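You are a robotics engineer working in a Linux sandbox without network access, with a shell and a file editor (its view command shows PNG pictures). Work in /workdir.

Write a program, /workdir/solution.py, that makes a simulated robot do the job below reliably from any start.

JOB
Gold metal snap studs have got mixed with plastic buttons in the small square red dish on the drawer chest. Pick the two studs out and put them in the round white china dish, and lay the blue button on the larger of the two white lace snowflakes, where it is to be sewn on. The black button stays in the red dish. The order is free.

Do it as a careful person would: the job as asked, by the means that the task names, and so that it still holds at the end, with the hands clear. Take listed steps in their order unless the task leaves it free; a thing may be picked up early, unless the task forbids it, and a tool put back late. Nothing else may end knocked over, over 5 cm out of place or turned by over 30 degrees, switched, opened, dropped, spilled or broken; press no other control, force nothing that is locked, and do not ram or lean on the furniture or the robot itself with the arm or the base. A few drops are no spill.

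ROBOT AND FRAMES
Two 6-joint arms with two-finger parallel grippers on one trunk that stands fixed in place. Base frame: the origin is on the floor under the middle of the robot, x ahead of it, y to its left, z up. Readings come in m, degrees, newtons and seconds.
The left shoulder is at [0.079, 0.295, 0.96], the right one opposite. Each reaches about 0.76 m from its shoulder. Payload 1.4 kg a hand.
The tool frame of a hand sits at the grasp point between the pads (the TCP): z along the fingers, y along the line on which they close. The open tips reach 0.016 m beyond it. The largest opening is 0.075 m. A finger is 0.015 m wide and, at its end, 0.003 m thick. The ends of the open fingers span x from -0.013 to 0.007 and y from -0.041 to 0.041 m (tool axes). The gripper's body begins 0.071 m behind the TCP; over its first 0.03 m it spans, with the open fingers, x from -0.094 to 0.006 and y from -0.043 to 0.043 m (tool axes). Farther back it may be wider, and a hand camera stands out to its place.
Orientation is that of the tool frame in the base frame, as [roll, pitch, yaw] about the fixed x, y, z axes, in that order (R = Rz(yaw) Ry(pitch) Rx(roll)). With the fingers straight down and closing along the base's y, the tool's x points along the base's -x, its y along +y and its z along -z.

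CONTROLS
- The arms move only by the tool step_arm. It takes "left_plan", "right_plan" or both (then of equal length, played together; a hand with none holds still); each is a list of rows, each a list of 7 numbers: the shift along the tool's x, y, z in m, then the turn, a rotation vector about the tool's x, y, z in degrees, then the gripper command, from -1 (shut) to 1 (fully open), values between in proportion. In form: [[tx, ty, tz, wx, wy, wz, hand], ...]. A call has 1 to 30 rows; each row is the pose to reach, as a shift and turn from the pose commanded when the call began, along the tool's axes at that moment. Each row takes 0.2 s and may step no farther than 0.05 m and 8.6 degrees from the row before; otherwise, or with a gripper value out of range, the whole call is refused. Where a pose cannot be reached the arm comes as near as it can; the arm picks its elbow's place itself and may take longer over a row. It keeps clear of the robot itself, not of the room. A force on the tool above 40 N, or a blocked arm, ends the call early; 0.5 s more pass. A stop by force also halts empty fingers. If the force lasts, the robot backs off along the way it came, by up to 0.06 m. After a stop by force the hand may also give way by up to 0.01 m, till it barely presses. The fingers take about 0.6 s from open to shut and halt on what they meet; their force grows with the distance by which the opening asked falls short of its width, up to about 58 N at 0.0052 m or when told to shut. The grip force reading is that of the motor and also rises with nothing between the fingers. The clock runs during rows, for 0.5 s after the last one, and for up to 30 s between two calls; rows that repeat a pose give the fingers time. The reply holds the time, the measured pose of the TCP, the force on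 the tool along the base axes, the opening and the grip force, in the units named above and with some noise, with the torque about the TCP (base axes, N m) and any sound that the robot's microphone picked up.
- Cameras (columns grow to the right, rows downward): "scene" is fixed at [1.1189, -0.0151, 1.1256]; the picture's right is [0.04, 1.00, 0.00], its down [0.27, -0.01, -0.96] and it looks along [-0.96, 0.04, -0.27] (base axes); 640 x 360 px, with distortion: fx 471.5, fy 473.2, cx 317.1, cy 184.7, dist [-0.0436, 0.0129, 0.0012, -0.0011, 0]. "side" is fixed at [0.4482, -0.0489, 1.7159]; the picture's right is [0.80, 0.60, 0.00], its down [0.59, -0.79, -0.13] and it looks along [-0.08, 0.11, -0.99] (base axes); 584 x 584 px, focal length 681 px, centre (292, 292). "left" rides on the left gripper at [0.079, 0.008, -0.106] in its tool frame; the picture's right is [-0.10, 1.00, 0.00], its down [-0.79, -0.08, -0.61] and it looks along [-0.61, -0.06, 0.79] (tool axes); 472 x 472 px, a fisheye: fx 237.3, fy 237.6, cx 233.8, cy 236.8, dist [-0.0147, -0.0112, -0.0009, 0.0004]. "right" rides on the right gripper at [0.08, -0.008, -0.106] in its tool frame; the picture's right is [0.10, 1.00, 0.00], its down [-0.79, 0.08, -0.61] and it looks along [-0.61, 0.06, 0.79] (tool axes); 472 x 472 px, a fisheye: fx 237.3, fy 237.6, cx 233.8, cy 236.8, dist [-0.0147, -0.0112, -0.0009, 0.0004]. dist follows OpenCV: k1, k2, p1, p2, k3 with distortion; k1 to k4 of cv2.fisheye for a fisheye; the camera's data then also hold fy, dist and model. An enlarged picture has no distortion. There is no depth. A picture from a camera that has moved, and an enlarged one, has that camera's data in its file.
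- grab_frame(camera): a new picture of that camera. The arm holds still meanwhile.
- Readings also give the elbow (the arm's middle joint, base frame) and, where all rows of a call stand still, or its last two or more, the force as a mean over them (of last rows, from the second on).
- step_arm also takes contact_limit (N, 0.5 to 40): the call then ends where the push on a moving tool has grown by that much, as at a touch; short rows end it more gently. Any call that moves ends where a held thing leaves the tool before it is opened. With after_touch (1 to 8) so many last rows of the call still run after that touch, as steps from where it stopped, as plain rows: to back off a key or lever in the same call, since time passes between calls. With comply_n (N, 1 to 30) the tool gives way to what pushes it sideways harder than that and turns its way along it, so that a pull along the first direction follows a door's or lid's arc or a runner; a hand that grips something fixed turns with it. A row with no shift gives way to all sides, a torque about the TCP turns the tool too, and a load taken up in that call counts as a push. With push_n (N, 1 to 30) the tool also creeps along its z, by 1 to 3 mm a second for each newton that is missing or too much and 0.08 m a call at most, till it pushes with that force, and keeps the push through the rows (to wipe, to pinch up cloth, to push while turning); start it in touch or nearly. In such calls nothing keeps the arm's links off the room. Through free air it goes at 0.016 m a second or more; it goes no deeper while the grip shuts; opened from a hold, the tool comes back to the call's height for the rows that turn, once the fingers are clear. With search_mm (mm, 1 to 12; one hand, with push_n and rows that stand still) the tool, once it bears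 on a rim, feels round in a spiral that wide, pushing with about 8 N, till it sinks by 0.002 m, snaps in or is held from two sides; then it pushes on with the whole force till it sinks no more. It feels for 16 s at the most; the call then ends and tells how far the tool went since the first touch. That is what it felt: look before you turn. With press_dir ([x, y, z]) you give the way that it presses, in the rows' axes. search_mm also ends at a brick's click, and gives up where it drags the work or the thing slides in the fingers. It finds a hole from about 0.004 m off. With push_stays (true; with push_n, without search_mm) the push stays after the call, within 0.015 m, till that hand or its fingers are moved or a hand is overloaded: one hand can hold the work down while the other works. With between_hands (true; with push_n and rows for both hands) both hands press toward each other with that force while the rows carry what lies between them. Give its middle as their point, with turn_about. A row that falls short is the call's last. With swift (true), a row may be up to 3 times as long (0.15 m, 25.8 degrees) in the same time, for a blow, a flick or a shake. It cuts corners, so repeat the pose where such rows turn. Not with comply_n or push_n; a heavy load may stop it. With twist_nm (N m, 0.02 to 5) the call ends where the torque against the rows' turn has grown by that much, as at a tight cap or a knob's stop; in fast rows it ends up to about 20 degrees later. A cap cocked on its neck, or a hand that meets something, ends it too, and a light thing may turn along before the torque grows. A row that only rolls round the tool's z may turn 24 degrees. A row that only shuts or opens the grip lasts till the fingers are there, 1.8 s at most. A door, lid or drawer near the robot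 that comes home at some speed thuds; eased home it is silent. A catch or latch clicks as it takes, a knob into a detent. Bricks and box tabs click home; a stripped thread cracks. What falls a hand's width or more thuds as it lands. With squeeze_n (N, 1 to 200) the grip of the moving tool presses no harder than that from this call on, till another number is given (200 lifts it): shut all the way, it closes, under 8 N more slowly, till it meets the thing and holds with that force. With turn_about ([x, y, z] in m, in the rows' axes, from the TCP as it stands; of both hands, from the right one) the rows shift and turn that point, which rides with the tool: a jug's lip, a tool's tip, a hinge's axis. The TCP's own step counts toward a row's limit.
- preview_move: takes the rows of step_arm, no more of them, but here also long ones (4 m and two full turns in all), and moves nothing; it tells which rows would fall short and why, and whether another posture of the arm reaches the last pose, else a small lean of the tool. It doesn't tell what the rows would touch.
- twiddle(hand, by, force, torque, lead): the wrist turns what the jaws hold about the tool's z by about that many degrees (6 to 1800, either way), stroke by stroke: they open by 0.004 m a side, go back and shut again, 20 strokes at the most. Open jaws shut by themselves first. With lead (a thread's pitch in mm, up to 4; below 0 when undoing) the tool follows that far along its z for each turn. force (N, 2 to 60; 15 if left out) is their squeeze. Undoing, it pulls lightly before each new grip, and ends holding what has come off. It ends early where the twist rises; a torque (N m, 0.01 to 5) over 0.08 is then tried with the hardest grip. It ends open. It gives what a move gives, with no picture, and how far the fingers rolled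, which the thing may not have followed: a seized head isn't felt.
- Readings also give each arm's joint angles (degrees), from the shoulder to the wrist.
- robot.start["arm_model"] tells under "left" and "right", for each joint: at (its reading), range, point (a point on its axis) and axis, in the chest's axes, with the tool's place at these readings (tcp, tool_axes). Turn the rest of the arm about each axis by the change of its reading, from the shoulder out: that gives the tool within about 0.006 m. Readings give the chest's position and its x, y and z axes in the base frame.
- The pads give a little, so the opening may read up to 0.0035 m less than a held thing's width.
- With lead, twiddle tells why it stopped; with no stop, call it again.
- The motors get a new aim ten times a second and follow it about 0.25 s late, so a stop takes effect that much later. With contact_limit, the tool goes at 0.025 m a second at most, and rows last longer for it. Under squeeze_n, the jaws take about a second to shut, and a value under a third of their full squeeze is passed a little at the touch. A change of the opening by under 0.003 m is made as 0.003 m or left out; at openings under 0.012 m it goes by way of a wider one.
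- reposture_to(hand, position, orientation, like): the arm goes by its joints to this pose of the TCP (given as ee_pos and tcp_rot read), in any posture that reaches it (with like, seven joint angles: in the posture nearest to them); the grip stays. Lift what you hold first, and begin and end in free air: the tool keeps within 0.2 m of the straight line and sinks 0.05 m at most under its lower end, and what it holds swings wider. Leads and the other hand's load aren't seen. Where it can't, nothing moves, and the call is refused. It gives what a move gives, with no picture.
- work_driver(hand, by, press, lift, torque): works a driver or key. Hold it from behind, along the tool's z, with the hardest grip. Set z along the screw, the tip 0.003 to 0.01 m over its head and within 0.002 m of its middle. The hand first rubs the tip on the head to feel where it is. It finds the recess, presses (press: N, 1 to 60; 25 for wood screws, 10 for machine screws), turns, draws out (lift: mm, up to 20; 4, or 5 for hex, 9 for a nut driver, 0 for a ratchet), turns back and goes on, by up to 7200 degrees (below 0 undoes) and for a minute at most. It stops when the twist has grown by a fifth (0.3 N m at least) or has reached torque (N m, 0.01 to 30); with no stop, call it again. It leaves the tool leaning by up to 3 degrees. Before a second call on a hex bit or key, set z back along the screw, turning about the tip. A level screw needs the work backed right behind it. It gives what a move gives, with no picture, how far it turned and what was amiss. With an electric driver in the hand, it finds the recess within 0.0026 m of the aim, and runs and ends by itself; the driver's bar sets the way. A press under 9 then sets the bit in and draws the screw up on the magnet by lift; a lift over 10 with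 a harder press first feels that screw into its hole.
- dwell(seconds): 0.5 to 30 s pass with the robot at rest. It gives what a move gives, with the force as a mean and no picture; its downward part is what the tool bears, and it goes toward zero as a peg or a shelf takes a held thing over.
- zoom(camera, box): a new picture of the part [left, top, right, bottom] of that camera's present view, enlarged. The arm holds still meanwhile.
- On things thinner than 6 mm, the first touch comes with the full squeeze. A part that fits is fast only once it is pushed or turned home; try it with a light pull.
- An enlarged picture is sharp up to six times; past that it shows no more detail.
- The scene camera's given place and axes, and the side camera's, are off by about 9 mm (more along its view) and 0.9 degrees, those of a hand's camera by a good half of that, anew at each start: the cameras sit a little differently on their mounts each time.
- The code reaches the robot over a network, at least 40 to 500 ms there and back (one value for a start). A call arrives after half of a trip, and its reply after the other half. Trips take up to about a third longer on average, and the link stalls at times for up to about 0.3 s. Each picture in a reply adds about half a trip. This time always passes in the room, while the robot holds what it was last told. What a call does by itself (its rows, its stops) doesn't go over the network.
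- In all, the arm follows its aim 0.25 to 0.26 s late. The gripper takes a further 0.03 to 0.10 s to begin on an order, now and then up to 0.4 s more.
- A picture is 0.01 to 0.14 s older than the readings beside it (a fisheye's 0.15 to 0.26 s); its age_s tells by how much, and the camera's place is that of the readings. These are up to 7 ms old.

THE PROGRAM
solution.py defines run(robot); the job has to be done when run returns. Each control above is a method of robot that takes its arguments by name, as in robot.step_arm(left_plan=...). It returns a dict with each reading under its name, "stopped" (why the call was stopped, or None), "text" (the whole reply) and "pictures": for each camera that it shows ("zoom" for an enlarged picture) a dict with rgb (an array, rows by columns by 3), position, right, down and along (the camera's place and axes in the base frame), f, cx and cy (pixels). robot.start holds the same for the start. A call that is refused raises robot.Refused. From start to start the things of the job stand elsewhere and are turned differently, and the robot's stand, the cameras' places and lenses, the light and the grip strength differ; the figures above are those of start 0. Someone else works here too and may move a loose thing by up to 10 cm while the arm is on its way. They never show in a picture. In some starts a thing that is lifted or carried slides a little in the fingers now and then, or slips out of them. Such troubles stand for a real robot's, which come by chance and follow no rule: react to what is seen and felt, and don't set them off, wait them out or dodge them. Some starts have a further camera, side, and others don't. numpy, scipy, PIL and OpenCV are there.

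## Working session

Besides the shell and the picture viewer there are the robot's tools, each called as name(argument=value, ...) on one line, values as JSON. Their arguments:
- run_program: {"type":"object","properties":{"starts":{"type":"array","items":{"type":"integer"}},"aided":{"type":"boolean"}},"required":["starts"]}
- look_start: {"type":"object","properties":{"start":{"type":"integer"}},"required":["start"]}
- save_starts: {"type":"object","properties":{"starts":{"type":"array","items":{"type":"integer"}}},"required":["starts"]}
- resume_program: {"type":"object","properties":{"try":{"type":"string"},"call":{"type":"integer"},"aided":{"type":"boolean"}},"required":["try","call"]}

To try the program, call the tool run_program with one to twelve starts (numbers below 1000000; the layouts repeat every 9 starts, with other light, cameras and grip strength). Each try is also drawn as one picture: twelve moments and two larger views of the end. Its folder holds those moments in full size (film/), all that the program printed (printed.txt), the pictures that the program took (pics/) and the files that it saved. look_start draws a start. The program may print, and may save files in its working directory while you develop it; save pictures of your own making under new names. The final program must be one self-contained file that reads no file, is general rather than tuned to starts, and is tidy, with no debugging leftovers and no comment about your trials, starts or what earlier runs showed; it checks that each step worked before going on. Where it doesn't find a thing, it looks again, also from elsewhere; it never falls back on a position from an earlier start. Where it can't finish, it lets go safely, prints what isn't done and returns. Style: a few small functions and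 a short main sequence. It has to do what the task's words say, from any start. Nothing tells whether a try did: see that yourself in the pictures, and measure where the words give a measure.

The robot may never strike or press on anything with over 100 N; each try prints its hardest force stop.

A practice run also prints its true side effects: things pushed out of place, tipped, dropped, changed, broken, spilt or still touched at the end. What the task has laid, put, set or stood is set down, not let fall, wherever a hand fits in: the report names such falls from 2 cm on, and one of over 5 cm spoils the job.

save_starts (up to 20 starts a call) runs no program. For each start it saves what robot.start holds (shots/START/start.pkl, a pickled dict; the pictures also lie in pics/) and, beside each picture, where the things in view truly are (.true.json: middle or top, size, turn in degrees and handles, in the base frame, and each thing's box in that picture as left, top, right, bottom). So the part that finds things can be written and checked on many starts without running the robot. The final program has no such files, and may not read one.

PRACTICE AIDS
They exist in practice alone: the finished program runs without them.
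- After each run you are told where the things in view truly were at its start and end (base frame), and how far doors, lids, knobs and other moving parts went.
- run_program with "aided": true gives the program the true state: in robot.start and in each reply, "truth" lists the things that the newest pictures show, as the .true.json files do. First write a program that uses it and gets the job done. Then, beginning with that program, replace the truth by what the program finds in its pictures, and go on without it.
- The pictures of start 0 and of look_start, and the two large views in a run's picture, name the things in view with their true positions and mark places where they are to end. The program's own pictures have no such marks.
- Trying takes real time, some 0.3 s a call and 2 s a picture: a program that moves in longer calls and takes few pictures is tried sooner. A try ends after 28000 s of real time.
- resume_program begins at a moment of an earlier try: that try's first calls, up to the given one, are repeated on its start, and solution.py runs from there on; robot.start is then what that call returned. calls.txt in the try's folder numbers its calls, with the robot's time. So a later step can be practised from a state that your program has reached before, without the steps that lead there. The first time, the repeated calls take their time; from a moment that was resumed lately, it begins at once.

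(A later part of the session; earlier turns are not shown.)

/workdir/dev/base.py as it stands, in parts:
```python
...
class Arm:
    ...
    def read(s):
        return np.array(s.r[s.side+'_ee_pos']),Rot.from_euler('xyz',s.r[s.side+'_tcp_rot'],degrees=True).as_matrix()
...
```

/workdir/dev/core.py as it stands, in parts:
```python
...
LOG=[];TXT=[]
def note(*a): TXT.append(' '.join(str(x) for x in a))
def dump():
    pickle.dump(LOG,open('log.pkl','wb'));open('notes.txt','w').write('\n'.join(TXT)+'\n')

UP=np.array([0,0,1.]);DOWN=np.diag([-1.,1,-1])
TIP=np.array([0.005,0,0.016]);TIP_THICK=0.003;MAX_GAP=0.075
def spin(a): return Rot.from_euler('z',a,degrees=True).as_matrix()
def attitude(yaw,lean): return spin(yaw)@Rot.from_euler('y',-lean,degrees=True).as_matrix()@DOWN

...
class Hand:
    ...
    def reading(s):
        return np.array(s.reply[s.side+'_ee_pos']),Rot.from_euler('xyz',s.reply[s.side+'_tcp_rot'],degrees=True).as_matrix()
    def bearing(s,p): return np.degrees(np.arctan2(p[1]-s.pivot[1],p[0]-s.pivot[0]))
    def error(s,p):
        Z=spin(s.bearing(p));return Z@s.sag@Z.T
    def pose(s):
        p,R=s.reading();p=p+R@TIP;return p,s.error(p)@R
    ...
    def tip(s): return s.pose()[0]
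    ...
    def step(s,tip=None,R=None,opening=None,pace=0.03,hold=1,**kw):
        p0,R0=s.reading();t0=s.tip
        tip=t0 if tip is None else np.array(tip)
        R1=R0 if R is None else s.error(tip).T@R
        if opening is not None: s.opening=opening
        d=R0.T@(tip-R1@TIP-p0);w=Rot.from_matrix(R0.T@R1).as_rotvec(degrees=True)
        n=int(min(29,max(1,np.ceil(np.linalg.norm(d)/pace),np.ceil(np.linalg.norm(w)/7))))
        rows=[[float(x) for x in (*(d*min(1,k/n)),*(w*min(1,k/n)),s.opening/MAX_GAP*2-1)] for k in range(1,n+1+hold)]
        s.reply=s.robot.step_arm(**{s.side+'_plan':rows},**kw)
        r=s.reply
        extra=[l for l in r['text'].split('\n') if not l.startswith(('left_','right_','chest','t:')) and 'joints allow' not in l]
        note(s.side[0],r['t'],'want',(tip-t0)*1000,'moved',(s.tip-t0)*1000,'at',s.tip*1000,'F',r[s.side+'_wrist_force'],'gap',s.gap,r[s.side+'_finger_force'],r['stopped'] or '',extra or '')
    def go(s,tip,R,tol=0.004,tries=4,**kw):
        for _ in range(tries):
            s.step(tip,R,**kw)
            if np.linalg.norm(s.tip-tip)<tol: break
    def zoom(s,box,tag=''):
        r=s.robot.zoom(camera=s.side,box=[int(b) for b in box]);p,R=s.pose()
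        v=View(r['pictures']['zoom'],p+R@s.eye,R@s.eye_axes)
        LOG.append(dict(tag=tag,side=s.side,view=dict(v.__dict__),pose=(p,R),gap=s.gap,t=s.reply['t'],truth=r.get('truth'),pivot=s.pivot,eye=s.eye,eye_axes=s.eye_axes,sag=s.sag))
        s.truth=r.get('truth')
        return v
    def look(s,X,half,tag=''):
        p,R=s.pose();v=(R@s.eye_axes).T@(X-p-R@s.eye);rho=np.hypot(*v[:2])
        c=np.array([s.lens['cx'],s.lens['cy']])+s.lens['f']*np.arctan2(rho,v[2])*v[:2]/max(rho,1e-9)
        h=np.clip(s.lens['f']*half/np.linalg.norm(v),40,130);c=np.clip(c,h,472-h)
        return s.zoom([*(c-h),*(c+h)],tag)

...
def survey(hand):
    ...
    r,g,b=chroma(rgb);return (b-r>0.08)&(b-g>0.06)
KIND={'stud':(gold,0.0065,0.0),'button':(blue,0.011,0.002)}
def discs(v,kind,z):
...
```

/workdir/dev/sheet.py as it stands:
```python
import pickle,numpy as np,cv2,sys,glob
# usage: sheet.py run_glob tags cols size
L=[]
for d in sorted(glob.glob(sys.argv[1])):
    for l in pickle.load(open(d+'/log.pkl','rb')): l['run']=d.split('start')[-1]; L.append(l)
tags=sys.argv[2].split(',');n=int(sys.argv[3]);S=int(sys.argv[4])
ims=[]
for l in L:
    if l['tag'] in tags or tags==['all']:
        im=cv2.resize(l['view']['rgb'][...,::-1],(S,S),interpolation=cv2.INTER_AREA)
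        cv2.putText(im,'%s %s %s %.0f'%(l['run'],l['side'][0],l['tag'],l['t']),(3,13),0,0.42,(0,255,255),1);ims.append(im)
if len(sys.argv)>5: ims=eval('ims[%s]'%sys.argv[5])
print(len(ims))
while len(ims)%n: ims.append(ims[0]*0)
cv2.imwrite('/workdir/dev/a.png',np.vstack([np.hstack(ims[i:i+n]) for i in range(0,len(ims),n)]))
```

View /workdir/dev/a.png

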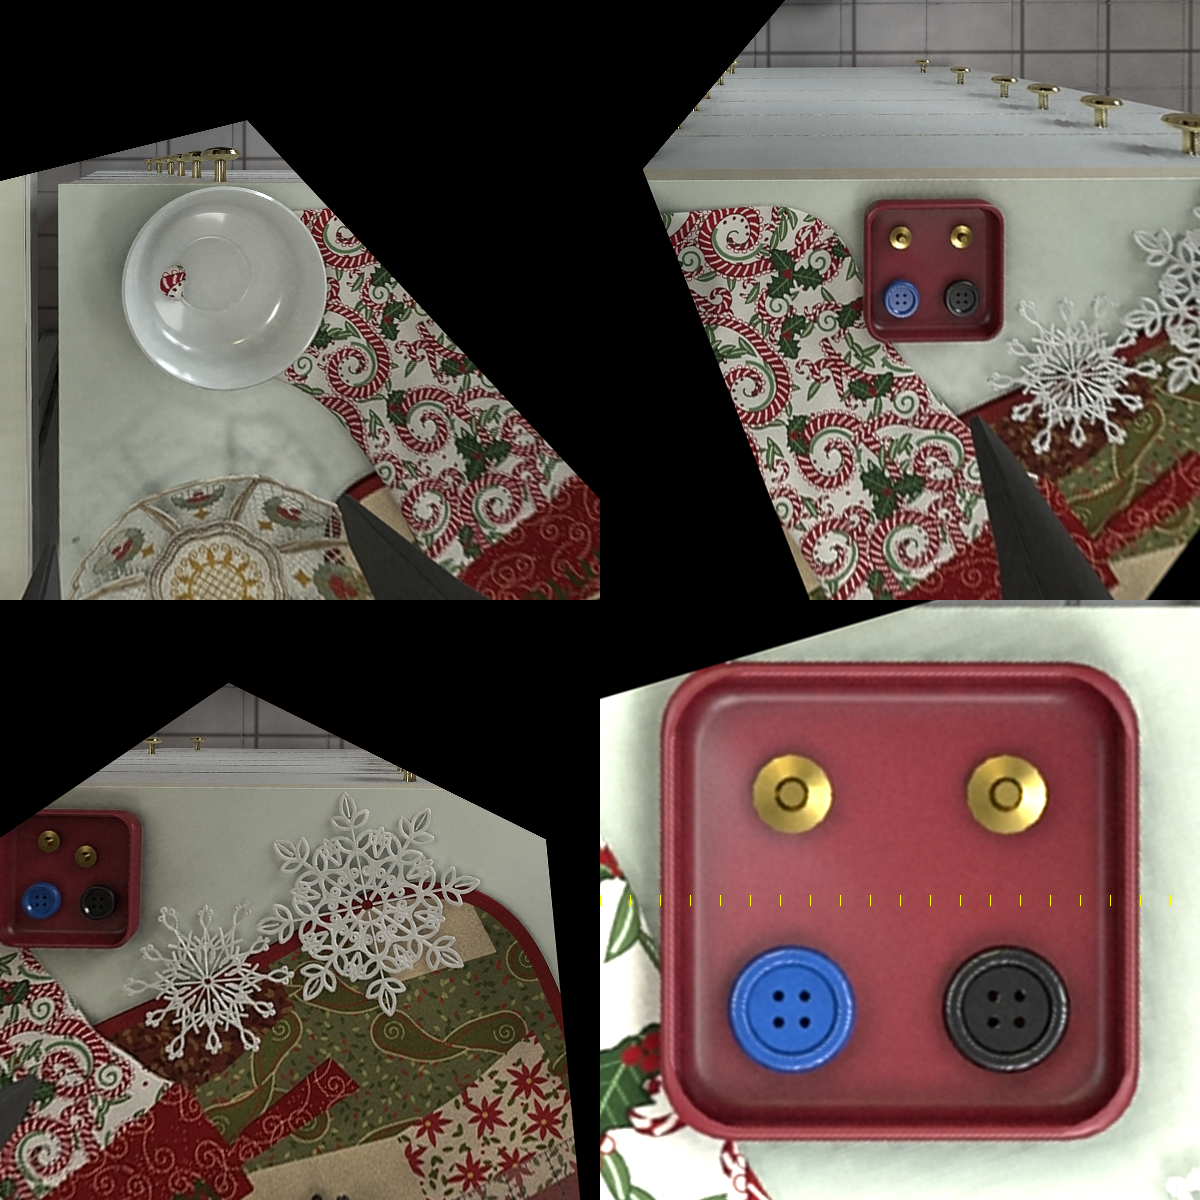

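```bash
cd /workdir && python3 - <<'E'
s=open('dev/core.py').read()
s=s.replace("'button':(blue,0.011,0.002)","'button':(blue,0.0107,0.002)")
s=s.replace("""    def go(s,tip""","""    def chain(s,q):
        m=s.robot.start['arm_model'][s.side];R=np.eye(3);t=np.array(s.robot.start['chest position']);ax=[];pt=[]
        for a,c,turn in zip(np.array(m['axis']),np.array(m['point']),np.radians(q-np.array(m['at']))):
            ax.append(R@a);pt.append(R@c+t);R=R@Rot.from_rotvec(a*turn).as_matrix();t=pt[-1]-R@c
        T=R@np.array(m['tool_axes']).T;tip=R@m['tcp']+t+T@TIP
        return tip,T,np.r_[np.cross(ax,tip-np.array(pt)).T,np.array(ax).T]
    def reaches(s,tip,R):
        q=np.array(s.reply[s.side+'_joint angles']);lo,hi=np.array(s.robot.start['arm_model'][s.side]['range']).T
        mg=np.array([3,3,0,15,3,3,3]);R=s.error(tip).T@R
        for _ in range(12):
            p,T,J=s.chain(q);e=np.r_[tip-p,Rot.from_matrix(R@T.T).as_rotvec()]
            if np.linalg.norm(e)<1e-3: return True
            q=np.clip(q+np.clip(np.degrees(np.linalg.pinv(J)@e),-25,25),lo+mg,hi-mg)
        return False
    def nudge(s,d,**kw):
        _,_,J=s.chain(np.array(s.reply[s.side+'_joint angles']));J=J[:,[0,1,4]]
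        w=J[3:]@np.linalg.solve(J[:3],d);p,R=s.pose()
        s.step(p+d,s.error(p+d)@Rot.from_rotvec(w).as_matrix()@s.reading()[1],**kw)
    def go(s,tip""")
s=s.replace("""        extra=[l""","""        watch(r)
        extra=[l""")
s=s.replace("""        s.truth=r.get('truth')""","""        s.truth=r.get('truth');watch(r)""")
s=s.replace("UP=np.array","""SEEN={}
def watch(r):
    for t in r.get('truth') or []:
        if t['name'] in('snap stud','button'): continue
        c=np.array(t['centre'])
        if t['name'] in SEEN and np.linalg.norm(SEEN[t['name']]-c)>0.008: note('!!! MOVED',t['name'],SEEN[t['name']]*1000,c*1000,t.get('yaw'))
        SEEN[t['name']]=c
UP=np.array""",1)
open('dev/core.py','w').write(s)
E
cat dev/core.py > solution.py; cat >> solution.py <<'E'
def true(H,name):
    r=H.robot.grab_frame(camera='side');watch(r)
    return [t for t in r['truth'] if t['name']==name]
def see(H,X,kind,tag):
    v=H.look(X,0.03,tag);D=discs(v,kind,X[2])
    if not D: note('  none seen');return None
    Y,q=min(D,key=lambda d:np.linalg.norm(d[0]-X))
    tr=[t for t in H.truth if t['name'] in('snap stud','button')]
    t=min(tr,key=lambda t:np.linalg.norm(np.array(t['centre'])-Y)) if tr else {}
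    p,R=H.pose();y=R[:,1];fw=np.cross(y,UP)
    note('  ',tag,'disc',Y*1000,'q %.2f'%q,'rel(fw,side,up)',np.array([fw@(Y-p),y@(Y-p),Y[2]-p[2]])*1000,'true',t.get('centre'),t.get('tilt'))
    return Y if q>0.7 else X
def box_dist(d,half,corner):
    e=abs(d)-(half-corner);return np.linalg.norm(np.maximum(e,0),axis=-1)+np.minimum(e.max(-1),0)-corner
def plan(H,X,rad,dish,dyaw,others):
    opts=[];gaps=np.arange(0,0.0081,0.0005)
    for off in range(-90,91,5):
        yaw=H.bearing(X)+off;room=[]
        for sd in (1,-1):
            pts=np.array([[[f,sd*(rad+g+t),0] for f,t in((-0.006,0.0045),(0.002,0.004),(0.010,0.0035))] for g in gaps-0.003])@spin(yaw).T+X
            cl=-box_dist(((pts-dish)@spin(dyaw))[...,:2],0.037,0.010)
            for o,r in others: cl=np.minimum(cl,np.linalg.norm((pts-o)[...,:2],axis=-1)-r)
            room.append(np.max(np.minimum(cl.min(1),gaps-0.003)))
        for lean in (10,15,20,25,30):
            opts.append((min(min(room),0.0035)*1000-0.05*lean-0.005*abs(off),yaw,lean,room))
    for sc,yaw,lean,room in sorted(opts,reverse=True):
        R=attitude(yaw,lean)
        if H.reaches(X+UP*0.045,R):
            a,b=np.clip(room,0.0015,0.0045);note('plan yaw %.0f off %.0f lean %d'%(yaw,yaw-H.bearing(X),lean),np.array(room)*1000)
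            return R,spin(yaw)@[-0.003,(a-b)/2,0],2*rad+a+b
def lower(H,aim,care=0.001):
    slack=0;waits=0
    for _ in range(40):
        off=aim()-H.tip;h=-off[2]
        drop=np.clip(h-0.012,0.003,0.012)
        if np.hypot(*off[:2])>care and 0.008<h<0.014 and waits<4: drop=0;waits+=1
        z=H.tip[2];H.nudge(np.r_[off[:2],-drop]);sunk=z-H.tip[2]
        slack=0 if sunk>0.6*drop>0 else slack+drop-sunk
        if slack>(0.0025 if h-sunk<0.001 else 0.0055 if h<0.012 else 0.025): break
    return aim()[2]-H.tip[2]
def rise(H,z):
    for _ in range(4):
        dz=z-H.tip[2]
        if dz<0.003: break
        H.nudge(dz*(UP+(0.15 if _==0 else 0)*spin(H.bearing(H.tip))[:,0]),pace=0.01)
def pick(H,kind,X0,z0):
    rad=KIND[kind][1];b=H.bearing(X0);X0=np.r_[X0[:2],z0+0.004]
    H.step(X0+spin(b)@[-0.03,0,0.08],attitude(b,20),opening=MAX_GAP,hold=2)
    v=H.look(X0,0.09,'dish');D=[d for d in discs(v,kind,X0[2]) if d[1]>0.6]
    if not D: note('no item');return False
    X=min(D,key=lambda d:np.linalg.norm(d[0]-X0))[0]
    T=[t for t in H.truth if t['name'] in('snap stud','button')];T.sort(key=lambda t:np.linalg.norm(np.array(t['centre'])-X0))
    sh=X-T[0]['centre'];d=[t for t in H.truth if t['name']=='stud dish'][0]
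    R,off,op=plan(H,X,rad,d['centre']+sh,d['yaw'],[(t['centre']+sh,t['size'][0]/2) for t in T[1:]])
    H.step(X+off+UP*0.04,R,opening=op,hold=2)
    S=[X]
    def aim():
        Y=see(H,S[0],kind,'servo')
        if Y is not None: S[0]=Y
        return S[0]+off-UP*KIND[kind][2]
    h=lower(H,aim);LOG[-1]['tag']='touch';zt=H.tip[2]
    H.step(opening=0,hold=4,squeeze_n=15);g=H.gap
    see(H,S[0],kind,'shut')
    if not 2*rad-0.004<H.gap<2*rad+0.002: H.step(opening=op,hold=2)
    rise(H,zt+0.022);see(H,H.tip,kind,'lift')
    note('RESULT',kind,'h %.1f'%(h*1000),'gap',g,H.gap)
    return H.opening==0 and H.gap>0.002
def put(H,kind,G,carry):
    rise(H,carry);b=H.bearing(G)
    H.zoom([96,60,376,340],'carry0')
    R0=H.pose()[1];p0=H.tip;R1=attitude(b,15);p1=np.r_[G[:2],carry]
    for f in (0.5,1):
        H.step(p0+(p1-p0)*f,Rot.from_rotvec(f*Rot.from_matrix(R1@R0.T).as_rotvec()).as_matrix()@R0,pace=0.02)
        H.look(G,0.11,'goal')
        if H.gap<0.002: note('!!! SLIPPED');return False
    h=lower(H,lambda:G,care=0.004);note('PUT h %.1f'%(h*1000),H.gap);H.look(G,0.04,'down')
    H.step(opening=H.gap+0.008,hold=2)
    rise(H,carry+0.01);H.step(G+spin(b)@[-0.03,0,0.11],attitude(b,20),opening=MAX_GAP,hold=2)
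    H.look(G,0.1,'placed');return True
def run(robot):
  try:
    watch(robot.start)
    L,Rt=Hand(robot,'left'),Hand(robot,'right')
    L.step([0.3,0.3,0.97],DOWN)
    z0=survey(Rt)
    for k in range(5):
        W=np.array(true(Rt,'bead dish')[0]['centre'])
        S=[np.array(t['centre']) for t in true(Rt,'snap stud')];n=len(S);S=[s for s in S if np.linalg.norm(s-W)>0.05]
        if not S: break
        if pick(Rt,'stud',S[0],z0):
            W=SEEN['bead dish']
            put(Rt,'stud',np.r_[W[:2]+[0.008 if len(S)==2 else -0.014,0],z0+0.008],z0+0.052)
    Rt.step([0.3,-0.3,0.97],DOWN,opening=MAX_GAP)
    z0=survey(L)
    B=min([np.array(t['centre']) for t in true(L,'button')],key=lambda p:p[1])
    for k in range(3):
        if pick(L,'button',B,z0):
            put(L,'button',np.r_[SEEN['large lace snowflake'][:2],z0+0.002],z0+0.025);break
    L.step([0.3,0.3,0.97],DOWN,opening=MAX_GAP)
  finally: dump()
E
```

```text
(no output)
```

run_program(starts=[0,2,4,6,7,8], aided=true)

```text
start 0: the program ran to its end; ended at 343 s after 361 calls; force stops 0; side effects: bead dish was pushed out of place; stocking was pushed out of place; picture: runs/005_start0/film.png
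truly, at the start (base frame, m): snap stud middle [0.432, 0.078, 0.767], turned -90.0 degrees; bead dish middle [0.447, -0.167, 0.78], turned -96.0 degrees; snap stud middle [0.432, 0.042, 0.767], turned -90.0 degrees; button middle [0.468, 0.042, 0.767], turned -90.0 degrees; large lace snowflake middle [0.47, 0.241, 0.763], turned -78.0 degrees; button middle [0.468, 0.078, 0.766], turned -90.0 degrees; stud dish middle [0.45, 0.06, 0.767], turned -90.0 degrees; small lace snowflake middle [0.516, 0.145, 0.763], turned -85.0 degrees; christmas stocking middle [0.55, -0.011, 0.762], its own corners [[0.562, 0.219, 0.763], [0.433, -0.162, 0.761], [0.731, 0.046, 0.763], [0.643, 0.174, 0.764]], 100% lying open; top chest drawer middle [0.568, 0.08, 0.684], slid to 0.0 (shut 0.0, open 0.344); tumbler ruler middle [0.733, 0.201, 0.859], turned -62.0 degrees; quilted placemat middle [0.68, 0.177, 0.761], its own corners [[0.472, 0.325, 0.762], [0.614, -0.054, 0.762], [0.899, 0.032, 0.762], [0.744, 0.41, 0.762]], 100% lying open; lace bowl middle [0.68, -0.141, 0.778], turned -78.0 degrees; wrought easel middle [0.747, 0.204, 0.887], turned -62.0 degrees; lace house middle [0.574, -0.443, 0.813], turned -57.0 degrees
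truly, at the end (base frame, m): snap stud middle [0.464, -0.177, 0.765], turned -67.0 degrees; bead dish middle [0.468, -0.264, 0.774], turned -93.0 degrees; snap stud middle [0.419, 0.004, 0.766], turned -114.0 degrees; button middle [0.47, 0.242, 0.767], turned -91.0 degrees; large lace snowflake middle [0.47, 0.241, 0.763], turned -77.0 degrees; small lace snowflake middle [0.516, 0.145, 0.763], turned -85.0 degrees; lace house middle [0.574, -0.443, 0.813], turned -57.0 degrees; table runner middle [0.493, -0.505, 0.746], its own corners [[0.04, -0.328, 0.746], [0.04, -0.69, 0.746], [0.946, -0.69, 0.746], [0.946, -0.312, 0.746]], 100% lying open; stud dish middle [0.441, 0.013, 0.766], turned -112.0 degrees; button middle [0.468, 0.02, 0.766], turned -113.0 degrees; christmas stocking middle [0.538, -0.085, 0.763], its own corners [[0.571, 0.175, 0.763], [0.454, -0.251, 0.76], [0.702, 0.01, 0.763], [0.587, 0.101, 0.784]], 100% lying open; lace card middle [0.698, -0.414, 0.819], turned -90.0 degrees
truly, parts that move: top chest drawer slides from 0 (shut) to 344 (open) mm: 0 at the start, 0 to 0 on the way, 0 at the end; second chest drawer slides from 0 (shut) to 344 (open) mm: 0 at the start, 0 to 0 on the way, 0 at the end; third chest drawer slides from 0 (shut) to 344 (open) mm: 0 at the start, 0 to 0 on the way, 0 at the end

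start 2: the program ran to its end; ended at 232 s after 199 calls; force stops 0; side effects: none; picture: runs/005_start2/film.png
truly, at the start (base frame, m): snap stud middle [0.382, 0.028, 0.767], turned -90.0 degrees; bead dish middle [0.408, -0.201, 0.78], turned 67.0 degrees; snap stud middle [0.382, -0.008, 0.767], turned -90.0 degrees; button middle [0.418, -0.008, 0.767], turned -90.0 degrees; large lace snowflake middle [0.42, 0.191, 0.763], turned -78.0 degrees; button middle [0.418, 0.028, 0.766], turned -90.0 degrees; small lace snowflake middle [0.466, 0.095, 0.763], turned -85.0 degrees; stud dish middle [0.4, 0.01, 0.767], turned -90.0 degrees; christmas stocking middle [0.5, -0.061, 0.762], its own corners [[0.512, 0.169, 0.763], [0.381, -0.214, 0.763], [0.681, -0.004, 0.763], [0.593, 0.124, 0.764]], 100% lying open; top chest drawer middle [0.518, 0.03, 0.684], slid to 0.0 (shut 0.0, open 0.344); lace bowl middle [0.63, -0.191, 0.778], turned -78.0 degrees; tumbler ruler middle [0.683, 0.151, 0.859], turned -62.0 degrees; quilted placemat middle [0.63, 0.127, 0.761], its own corners [[0.422, 0.275, 0.762], [0.564, -0.104, 0.762], [0.849, -0.018, 0.762], [0.694, 0.36, 0.762]], 100% lying open; wrought easel middle [0.697, 0.154, 0.887], turned -62.0 degrees
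truly, at the end (base frame, m): snap stud middle [0.417, -0.201, 0.771], turned -156.0 degrees; bead dish middle [0.408, -0.198, 0.78], turned 68.0 degrees; snap stud middle [0.397, -0.201, 0.771], turned -119.0 degrees; button middle [0.423, 0.195, 0.768], turned -23.0 degrees; large lace snowflake middle [0.423, 0.19, 0.765], turned -79.0 degrees; small lace snowflake middle [0.466, 0.095, 0.763], turned -85.0 degrees; lace house middle [0.524, -0.493, 0.813], turned -57.0 degrees; table runner middle [0.443, -0.555, 0.746], its own corners [[-0.01, -0.377, 0.746], [-0.01, -0.74, 0.746], [0.896, -0.74, 0.746], [0.896, -0.362, 0.746]], 100% lying open; button middle [0.423, 0.023, 0.766], turned -91.0 degrees; stud dish middle [0.404, 0.006, 0.767], turned -91.0 degrees; christmas stocking middle [0.5, -0.06, 0.762], its own corners [[0.512, 0.169, 0.763], [0.381, -0.212, 0.764], [0.681, -0.004, 0.763], [0.593, 0.124, 0.764]], 100% lying open; lace card middle [0.648, -0.464, 0.819], turned -90.0 degrees; lace bowl middle [0.63, -0.191, 0.778], turned -78.0 degrees; tumbler ruler middle [0.683, 0.151, 0.859], turned -62.0 degrees; quilted placemat middle [0.63, 0.127, 0.761], its own corners [[0.422, 0.275, 0.762], [0.564, -0.104, 0.762], [0.849, -0.018, 0.762], [0.694, 0.36, 0.762]], 100% lying open; wrought easel middle [0.697, 0.154, 0.887], turned -62.0 degrees
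truly, parts that move: top chest drawer slides from 0 (shut) to 344 (open) mm: 0 at the start, 0 to 0 on the way, 0 at the end; second chest drawer slides from 0 (shut) to 344 (open) mm: 0 at the start, 0 to 0 on the way, 0 at the end; third chest drawer slides from 0 (shut) to 344 (open) mm: 0 at the start, 0 to 0 on the way, 0 at the end

start 4: the program ran to its end; ended at 295 s after 279 calls; force stops 0; side effects: none; picture: runs/005_start4/film.png
truly, at the start (base frame, m): snap stud middle [0.432, -0.022, 0.767], turned -90.0 degrees; bead dish middle [0.473, -0.259, 0.78], turned -176.0 degrees; snap stud middle [0.432, -0.058, 0.767], turned -90.0 degrees; button middle [0.468, -0.058, 0.767], turned -90.0 degrees; large lace snowflake middle [0.47, 0.141, 0.763], turned -78.0 degrees; button middle [0.468, -0.022, 0.766], turned -90.0 degrees; stud dish middle [0.45, -0.04, 0.767], turned -90.0 degrees; small lace snowflake middle [0.516, 0.045, 0.763], turned -85.0 degrees; christmas stocking middle [0.55, -0.111, 0.762], its own corners [[0.562, 0.119, 0.763], [0.431, -0.266, 0.762], [0.731, -0.054, 0.763], [0.643, 0.074, 0.764]], 100% lying open; top chest drawer middle [0.568, -0.02, 0.684], slid to 0.0 (shut 0.0, open 0.344); tumbler ruler middle [0.733, 0.101, 0.859], turned -62.0 degrees; quilted placemat middle [0.68, 0.077, 0.761], its own corners [[0.472, 0.225, 0.762], [0.614, -0.154, 0.762], [0.899, -0.068, 0.762], [0.744, 0.31, 0.762]], 100% lying open
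truly, at the end (base frame, m): snap stud middle [0.483, -0.259, 0.771], turned -97.0 degrees; bead dish middle [0.473, -0.258, 0.78], turned -178.0 degrees; snap stud middle [0.459, -0.259, 0.771], turned -132.0 degrees; button middle [0.467, 0.14, 0.767], turned -110.0 degrees; large lace snowflake middle [0.47, 0.141, 0.763], turned -78.0 degrees; stud dish middle [0.451, -0.038, 0.767], turned -90.0 degrees; button middle [0.468, -0.02, 0.766], turned -89.0 degrees; christmas stocking middle [0.55, -0.111, 0.762], its own corners [[0.562, 0.119, 0.763], [0.432, -0.266, 0.762], [0.731, -0.054, 0.763], [0.643, 0.074, 0.764]], 100% lying open; small lace snowflake middle [0.516, 0.045, 0.763], turned -85.0 degrees; lace house middle [0.574, -0.543, 0.813], turned -57.0 degrees; table runner middle [0.493, -0.605, 0.746], its own corners [[0.04, -0.428, 0.746], [0.04, -0.79, 0.746], [0.946, -0.79, 0.746], [0.946, -0.412, 0.746]], 100% lying open; lace bowl middle [0.68, -0.241, 0.778], turned -78.0 degrees
truly, parts that move: top chest drawer slides from 0 (shut) to 344 (open) mm: 0 at the start, 0 to 0 on the way, 0 at the end; second chest drawer slides from 0 (shut) to 344 (open) mm: 0 at the start, 0 to 0 on the way, 0 at the end; third chest drawer slides from 0 (shut) to 344 (open) mm: 0 at the start, 0 to 0 on the way, 0 at the end; fourth chest drawer slides from 0 (shut) to 344 (open) mm: 0 at the start, 0 to 0 on the way, 0 at the end

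start 6: the program ran to its end; ended at 452 s after 491 calls; force stops 0; side effects: bead dish was pushed out of place; stocking was pushed out of place; picture: runs/005_start6/film.png
truly, at the start (base frame, m): snap stud middle [0.432, 0.028, 0.767], turned -90.0 degrees; bead dish middle [0.456, -0.233, 0.779], turned 114.0 degrees; snap stud middle [0.432, -0.008, 0.767], turned -90.0 degrees; button middle [0.468, -0.008, 0.767], turned -90.0 degrees; large lace snowflake middle [0.47, 0.191, 0.763], turned -78.0 degrees; stud dish middle [0.45, 0.01, 0.767], turned -90.0 degrees; button middle [0.468, 0.028, 0.766], turned -90.0 degrees; christmas stocking middle [0.55, -0.06, 0.762], its own corners [[0.562, 0.169, 0.763], [0.432, -0.216, 0.761], [0.731, -0.004, 0.763], [0.643, 0.124, 0.764]], 100% lying open; small lace snowflake middle [0.516, 0.095, 0.763], turned -85.0 degrees; top chest drawer middle [0.568, 0.03, 0.684], slid to 0.0 (shut 0.0, open 0.344); lace bowl middle [0.68, -0.191, 0.778], turned -78.0 degrees
truly, at the end (base frame, m): snap stud middle [0.464, -0.236, 0.764], turned -90.0 degrees; bead dish middle [0.472, -0.315, 0.773], turned 123.0 degrees; snap stud middle [0.429, -0.037, 0.766], turned -111.0 degrees; button middle [0.469, 0.192, 0.767], turned -94.0 degrees; large lace snowflake middle [0.47, 0.191, 0.763], turned -78.0 degrees; small lace snowflake middle [0.516, 0.095, 0.763], turned -85.0 degrees; christmas stocking middle [0.542, -0.121, 0.763], its own corners [[0.573, 0.137, 0.763], [0.449, -0.291, 0.764], [0.711, -0.034, 0.763], [0.6, 0.065, 0.782]], 100% lying open; stud dish middle [0.453, -0.027, 0.766], turned -111.0 degrees; lace house middle [0.574, -0.493, 0.813], turned -57.0 degrees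; button middle [0.475, -0.017, 0.766], turned -111.0 degrees; table runner middle [0.493, -0.555, 0.746], its own corners [[0.04, -0.378, 0.746], [0.04, -0.74, 0.746], [0.946, -0.74, 0.746], [0.946, -0.362, 0.746]], 100% lying open; lace card middle [0.698, -0.464, 0.819], turned -90.0 degrees; lace bowl middle [0.68, -0.191, 0.778], turned -78.0 degrees
truly, parts that move: top chest drawer slides from 0 (shut) to 344 (open) mm: 0 at the start, 0 to 0 on the way, 0 at the end; second chest drawer slides from 0 (shut) to 344 (open) mm: 0 at the start, 0 to 0 on the way, 0 at the end; third chest drawer slides from 0 (shut) to 344 (open) mm: 0 at the start, 0 to 0 on the way, 0 at the end

start 7: the program ran to its end; ended at 305 s after 404 calls; force stops 0; side effects: bead dish was pushed out of place; stocking was pushed out of place; picture: runs/005_start7/film.png
truly, at the start (base frame, m): snap stud middle [0.382, -0.022, 0.767], turned -90.0 degrees; bead dish middle [0.412, -0.277, 0.779], turned 5.0 degrees; snap stud middle [0.382, -0.058, 0.767], turned -90.0 degrees; button middle [0.418, -0.058, 0.767], turned -90.0 degrees; large lace snowflake middle [0.42, 0.141, 0.763], turned -78.0 degrees; stud dish middle [0.4, -0.04, 0.767], turned -90.0 degrees; button middle [0.418, -0.022, 0.766], turned -90.0 degrees; christmas stocking middle [0.5, -0.111, 0.762], its own corners [[0.512, 0.119, 0.763], [0.382, -0.266, 0.761], [0.681, -0.054, 0.763], [0.593, 0.074, 0.764]], 100% lying open; small lace snowflake middle [0.466, 0.045, 0.763], turned -85.0 degrees; top chest drawer middle [0.518, -0.02, 0.684], slid to 0.0 (shut 0.0, open 0.344); lace bowl middle [0.63, -0.241, 0.778], turned -78.0 degrees; tumbler ruler middle [0.683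, 0.101, 0.859], turned -62.0 degrees; quilted placemat middle [0.63, 0.077, 0.761], its own corners [[0.422, 0.225, 0.762], [0.564, -0.154, 0.762], [0.849, -0.068, 0.762], [0.694, 0.31, 0.762]], 100% lying open
truly, at the end (base frame, m): snap stud middle [0.421, -0.279, 0.764], turned -100.0 degrees; bead dish middle [0.429, -0.362, 0.775], turned 18.0 degrees; snap stud middle [0.376, -0.055, 0.766], turned -98.0 degrees; button middle [0.419, 0.145, 0.768], turned -112.0 degrees; large lace snowflake middle [0.421, 0.139, 0.772], turned -77.0 degrees; christmas stocking middle [0.495, -0.173, 0.763], its own corners [[0.523, 0.084, 0.763], [0.401, -0.34, 0.763], [0.664, -0.087, 0.763], [0.553, 0.014, 0.782]], 100% lying open; stud dish middle [0.399, -0.043, 0.766], turned -97.0 degrees; button middle [0.418, -0.028, 0.766], turned -98.0 degrees; small lace snowflake middle [0.466, 0.045, 0.763], turned -85.0 degrees; lace house middle [0.524, -0.543, 0.813], turned -57.0 degrees; lace bowl middle [0.63, -0.241, 0.778], turned -78.0 degrees; table runner middle [0.443, -0.605, 0.746], its own corners [[-0.01, -0.427, 0.746], [-0.01, -0.79, 0.746], [0.896, -0.79, 0.746], [0.896, -0.412, 0.746]], 100% lying open; lace card middle [0.648, -0.514, 0.819], turned -90.0 degrees; tumbler ruler middle [0.683, 0.101, 0.859], turned -62.0 degrees
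truly, parts that move: top chest drawer slides from 0 (shut) to 344 (open) mm: 0 at the start, 0 to 0 on the way, 0 at the end; second chest drawer slides from 0 (shut) to 344 (open) mm: 0 at the start, 0 to 0 on the way, 0 at the end; third chest drawer slides from 0 (shut) to 344 (open) mm: 0 at the start, 0 to 0 on the way, 0 at the end

start 8: the program ran to its end; ended at 241 s after 264 calls; force stops 0; side effects: bead dish was pushed out of place; picture: runs/005_start8/film.png
truly, at the start (base frame, m): snap stud middle [0.432, -0.022, 0.766], turned -90.0 degrees; bead dish middle [0.464, -0.243, 0.78], turned -82.0 degrees; snap stud middle [0.432, -0.058, 0.767], turned -90.0 degrees; button middle [0.468, -0.058, 0.766], turned -90.0 degrees; large lace snowflake middle [0.47, 0.141, 0.763], turned -78.0 degrees; stud dish middle [0.45, -0.04, 0.766], turned -90.0 degrees; button middle [0.468, -0.022, 0.766], turned -90.0 degrees; christmas stocking middle [0.55, -0.111, 0.762], its own corners [[0.562, 0.119, 0.763], [0.43, -0.266, 0.762], [0.731, -0.054, 0.763], [0.643, 0.074, 0.764]], 100% lying open; small lace snowflake middle [0.516, 0.045, 0.763], turned -85.0 degrees; lace bowl middle [0.68, -0.241, 0.778], turned -78.0 degrees; top chest drawer middle [0.568, -0.02, 0.684], slid to 0.0 (shut 0.0, open 0.344)
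truly, at the end (base frame, m): snap stud middle [0.472, -0.238, 0.764], turned -83.0 degrees; bead dish middle [0.468, -0.325, 0.778], turned -83.0 degrees; snap stud middle [0.435, -0.057, 0.767], turned -91.0 degrees; button middle [0.464, 0.15, 0.768], turned -100.0 degrees; large lace snowflake middle [0.47, 0.141, 0.766], turned -78.0 degrees; stud dish middle [0.453, -0.038, 0.767], turned -91.0 degrees; button middle [0.47, -0.021, 0.766], turned -90.0 degrees; christmas stocking middle [0.551, -0.111, 0.762], its own corners [[0.562, 0.119, 0.763], [0.436, -0.269, 0.762], [0.731, -0.054, 0.763], [0.643, 0.074, 0.764]], 100% lying open; small lace snowflake middle [0.516, 0.046, 0.763], turned -85.0 degrees; lace house middle [0.574, -0.543, 0.813], turned -57.0 degrees; lace bowl middle [0.68, -0.241, 0.778], turned -78.0 degrees; table runner middle [0.493, -0.605, 0.746], its own corners [[0.04, -0.428, 0.746], [0.04, -0.79, 0.746], [0.946, -0.79, 0.746], [0.946, -0.412, 0.746]], 100% lying open
truly, parts that move: top chest drawer slides from 0 (shut) to 344 (open) mm: 0 at the start, 0 to 0 on the way, 0 at the end; second chest drawer slides from 0 (shut) to 344 (open) mm: 0 at the start, 0 to 0 on the way, 0 at the end; third chest drawer slides from 0 (shut) to 344 (open) mm: 0 at the start, 0 to 0 on the way, 0 at the end; fourth chest drawer slides from 0 (shut) to 344 (open) mm: 0 at the start, 0 to 0 on the way, 0 at the end
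```

```bash
cd /workdir; for s in 0 2 4 6 7 8; do echo "## $s"; grep -E "^(level|tips|RESULT|PUT|plan|!!!|no )" runs/005_start$s/notes.txt | sed -E 's/^level \[.*\)\] /level /; s/^(level z [0-9.]+ \[ *[^ ]+ +[^ ]+ +[^ ]+).*/\1/; s/^tips.*eye/eye/' | cut -c1-80 | tr '\n' '|' | tr -s ' '; echo; done; awk '/RESULT/{n++} n==1' runs/005_start8/notes.txt | head -9 | cut -c1-150
```

```text
## 0
eye shift [-3. -1.9 -1. ]|level z 0.7466 [ 1.2 5.2 -1.9|plan yaw 77 off 30 lean 10 [3.5 5. ]|!!! MOVED stud dish [445. 61. 766.] [437. 63. 766.] -89.0|RESULT stud h -1.0 gap 0.0038 0.0208|plan yaw 7 off -40 lean 15 [3. 5.]|RESULT stud h 5.7 gap 0.0118 0.0118|!!! MOVED bead dish [ 447. -167. 780.] [ 460. -234. 779.] -92.0|!!! MOVED christmas stocking [550. -11. 762.] [540. -64. 762.] None|!!! MOVED stud dish [438. 61. 766.] [440. 11. 766.] -111.0|PUT h -10.2 0.0118|!!! MOVED bead dish [ 467. -255. 779.] [ 468. -264. 774.] -93.0|plan yaw 95 off 80 lean 10 [-149.6 -149. ]|RESULT stud h 95.1 gap 0.0 0.016|plan yaw 95 off 80 lean 10 [-149.6 -149.1]|RESULT stud h 222.8 gap 0.0 0.016|plan yaw 94 off 80 lean 10 [-149.4 -149.3]|RESULT stud h 106.9 gap 0.0 0.016|eye shift [-6.6 5.4 3.3]|level z 0.7582 [-0.9 0.7 1.2|plan yaw -29 off 10 lean 10 [4. 3.]|RESULT button h -4.4 gap 0.0208 0.0208|PUT h -4.0 0.0208|!!! MOVED large lace snowflake [470. 238. 773.] [470. 241. 764.] -77.0|
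## 2
eye shift [-1.1 3.5 -3.1]|level z 0.7537 [-1.9 3.2 5.5|plan yaw 77 off 30 lean 10 [3.5 5. ]|RESULT stud h -0.2 gap 0.0116 0.0116|PUT h -7.5 0.0116|plan yaw 44 off 0 lean 10 [4. 4.]|RESULT stud h -1.4 gap 0.0119 0.0119|PUT h -7.6 0.0119|eye shift [ 0.8 -0.6 -0.8]|level z 0.7552 [ 5.4 1.6 -6.6|plan yaw -87 off -45 lean 10 [2. 5.]|RESULT button h -4.9 gap 0.0207 0.0207|PUT h -6.3 0.0207|
## 4
eye shift [ 0.3 0.6 -6.4]|level z 0.7549 [-0.2 0.1 1.7|plan yaw 12 off -25 lean 10 [3.5 5. ]|RESULT stud h 0.7 gap 0.0115 0.0112|PUT h -5.5 0.0112|plan yaw 48 off 15 lean 10 [3.9 3.5]|RESULT stud h 93.7 gap 0.0 0.02|plan yaw 48 off 15 lean 10 [3.8 3.5]|RESULT stud h -1.9 gap 0.0118 0.0118|PUT h -4.4 0.0115|eye shift [-3.9 2.4 0.4]|level z 0.7610 [-0.2 -1.8 1.1|plan yaw -1 off 40 lean 20 [5. 1.9]|RESULT button h -2.7 gap 0.021 0.021|PUT h 0.2 0.021|
## 6
eye shift [-3.7 0.4 -3.7]|level z 0.7474 [ 1.6 3.4 -3.1|plan yaw 12 off -30 lean 10 [3.5 5. ]|RESULT stud h 0.9 gap 0.0114 0.0078|!!! MOVED bead dish [ 456. -233. 779.] [ 467. -290. 779.] 114.0|!!! MOVED christmas stocking [550. -61. 762.] [ 544. -105. 762.] None|!!! MOVED stud dish [452. 9. 767.] [453. -29. 767.] -108.0|!!! MOVED bead dish [ 467. -290. 779.] [ 469. -299. 779.] 114.0|!!! MOVED bead dish [ 470. -302. 778.] [ 472. -313. 774.] 122.0|!!! MOVED christmas stocking [ 543. -112. 763.] [ 542. -120. 763.] None|PUT h -8.2 0.0078|plan yaw 87 off 80 lean 10 [-166. -166.6]|RESULT stud h 99.1 gap 0.0 0.0159|plan yaw 87 off 80 lean 10 [-166. -166.6]|RESULT stud h 93.1 gap 0.0 0.0159|plan yaw 87 off 80 lean 10 [-166. -166.6]|RESULT stud h 97.9 gap 0.0003 0.0162|plan yaw 87 off 80 lean 10 [-166. -166.6]|RESULT stud h 93.3 gap 0.0 0.0159|eye shift [ 3.1 3.6 -2. ]|level z 0.7578 [ 0.3 0.2 -1.6|plan yaw -27 off 15 lean 15 [4.3 3. ]|RESULT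 button h -2.7 gap 0.0207 0.0207|PUT h -3.8 0.0207|
## 7
eye shift [-2.2 -1.3 -6.7]|level z 0.7463 [ 0.4 4. -0.2|plan yaw 12 off -30 lean 10 [3.5 5. ]|RESULT stud h 0.6 gap 0.0114 0.0037|!!! MOVED bead dish [ 412. -277. 779.] [ 425. -336. 780.] 7.0|!!! MOVED christmas stocking [ 500. -111. 762.] [ 495. -159. 762.] None|PUT h -9.0 0.0037|!!! MOVED bead dish [ 429. -352. 779.] [ 429. -362. 775.] 18.0|plan yaw 91 off 90 lean 10 [-199.2 -198.9]|RESULT stud h 89.9 gap 0.0 0.016|no item|plan yaw 90 off 90 lean 10 [-199.1 -199.1]|RESULT stud h 97.1 gap 0.0 0.016|plan yaw 87 off 85 lean 10 [-198.7 -199.4]|RESULT stud h 97.4 gap 0.0 0.016|eye shift [ 0.6 -0.3 -1.2]|level z 0.7598 [ 0.8 0.9 -0.6|plan yaw -11 off 35 lean 10 [3.5 3.8]|RESULT button h -4.1 gap 0.021 0.021|PUT h -1.6 0.021|
## 8
eye shift [ 4.4 -1. -7.8]|level z 0.7460 [ 1.3 4.1 -2.1|plan yaw 10 off -25 lean 10 [3.5 5. ]|RESULT stud h 95.3 gap 0.0 0.021|plan yaw 13 off -25 lean 10 [3.5 5. ]|RESULT stud h 0.3 gap 0.0118 0.0118|!!! MOVED bead dish [ 464. -243. 780.] [ 469. -305. 779.] -86.0|PUT h -9.3 0.0118|plan yaw 88 off 80 lean 10 [-175.1 -175.4]|RESULT stud h 1.8 gap 0.0 0.016|no item|no item|eye shift [3.4 3. 2.8]|level z 0.7546 [-2.1 2.7 -1.8|plan yaw -7 off 35 lean 20 [4.1 1.6]|RESULT button h -2.1 gap 0.0208 0.0208|PUT h -10.0 0.0208|
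RESULT stud h 95.3 gap 0.0 0.021
r 90.4 want [ 87.6  74.1 -19.8] moved [91.8 75.1 -8.7] at [412.2 -38.9 841.1] F [2.0, 0.2, 1.7] gap 0.075 0.0  
plan yaw 13 off -25 lean 10 [3.5 5. ]
r 92.8 want [ 13.6  24.3 -28.8] moved [  9.9  23.9 -29.1] at [422.1 -15.  812. ] F [-8.5, -7.9, 0.3] gap 0.051 0.0  
   servo disc [430.2 -12.  766.2] q 1.00 rel(fw,side,up) [  8.6   0.7 -45.8] true [0.432, -0.022, 0.766] 1
r 94.4 want [  5.3   1.8 -12. ] moved [  6.    1.4 -12.7] at [428.1 -13.7 799.3] F [-7.2, -5.1, 0.6] gap 0.0271 0.1  
   servo disc [431.4 -13.7 767. ] q 1.00 rel(fw,side,up) [  3.2  -1.1 -32.2] true [0.432, -0.022, 0.766] 1
r 96.0 want [  0.5  -1.2 -12. ] moved [ 0.6  0.6 -9.7] at [428.7 -13.  789.6] F [-0.8, -0.6, 1.2] gap 0.021 0.0  
   servo disc [431.1 -13.7 767.4] q 1.00 rel(fw,side,up) [  2.1  -1.3 -22.1] true [0.432, -0.022, 0.766] 1
```

```bash
cd /workdir && python3 dev/sheet.py 'runs/005_start[8]' touch,lift,carry0,goal,down,placed 7 220 0:14
```

```text
14
```

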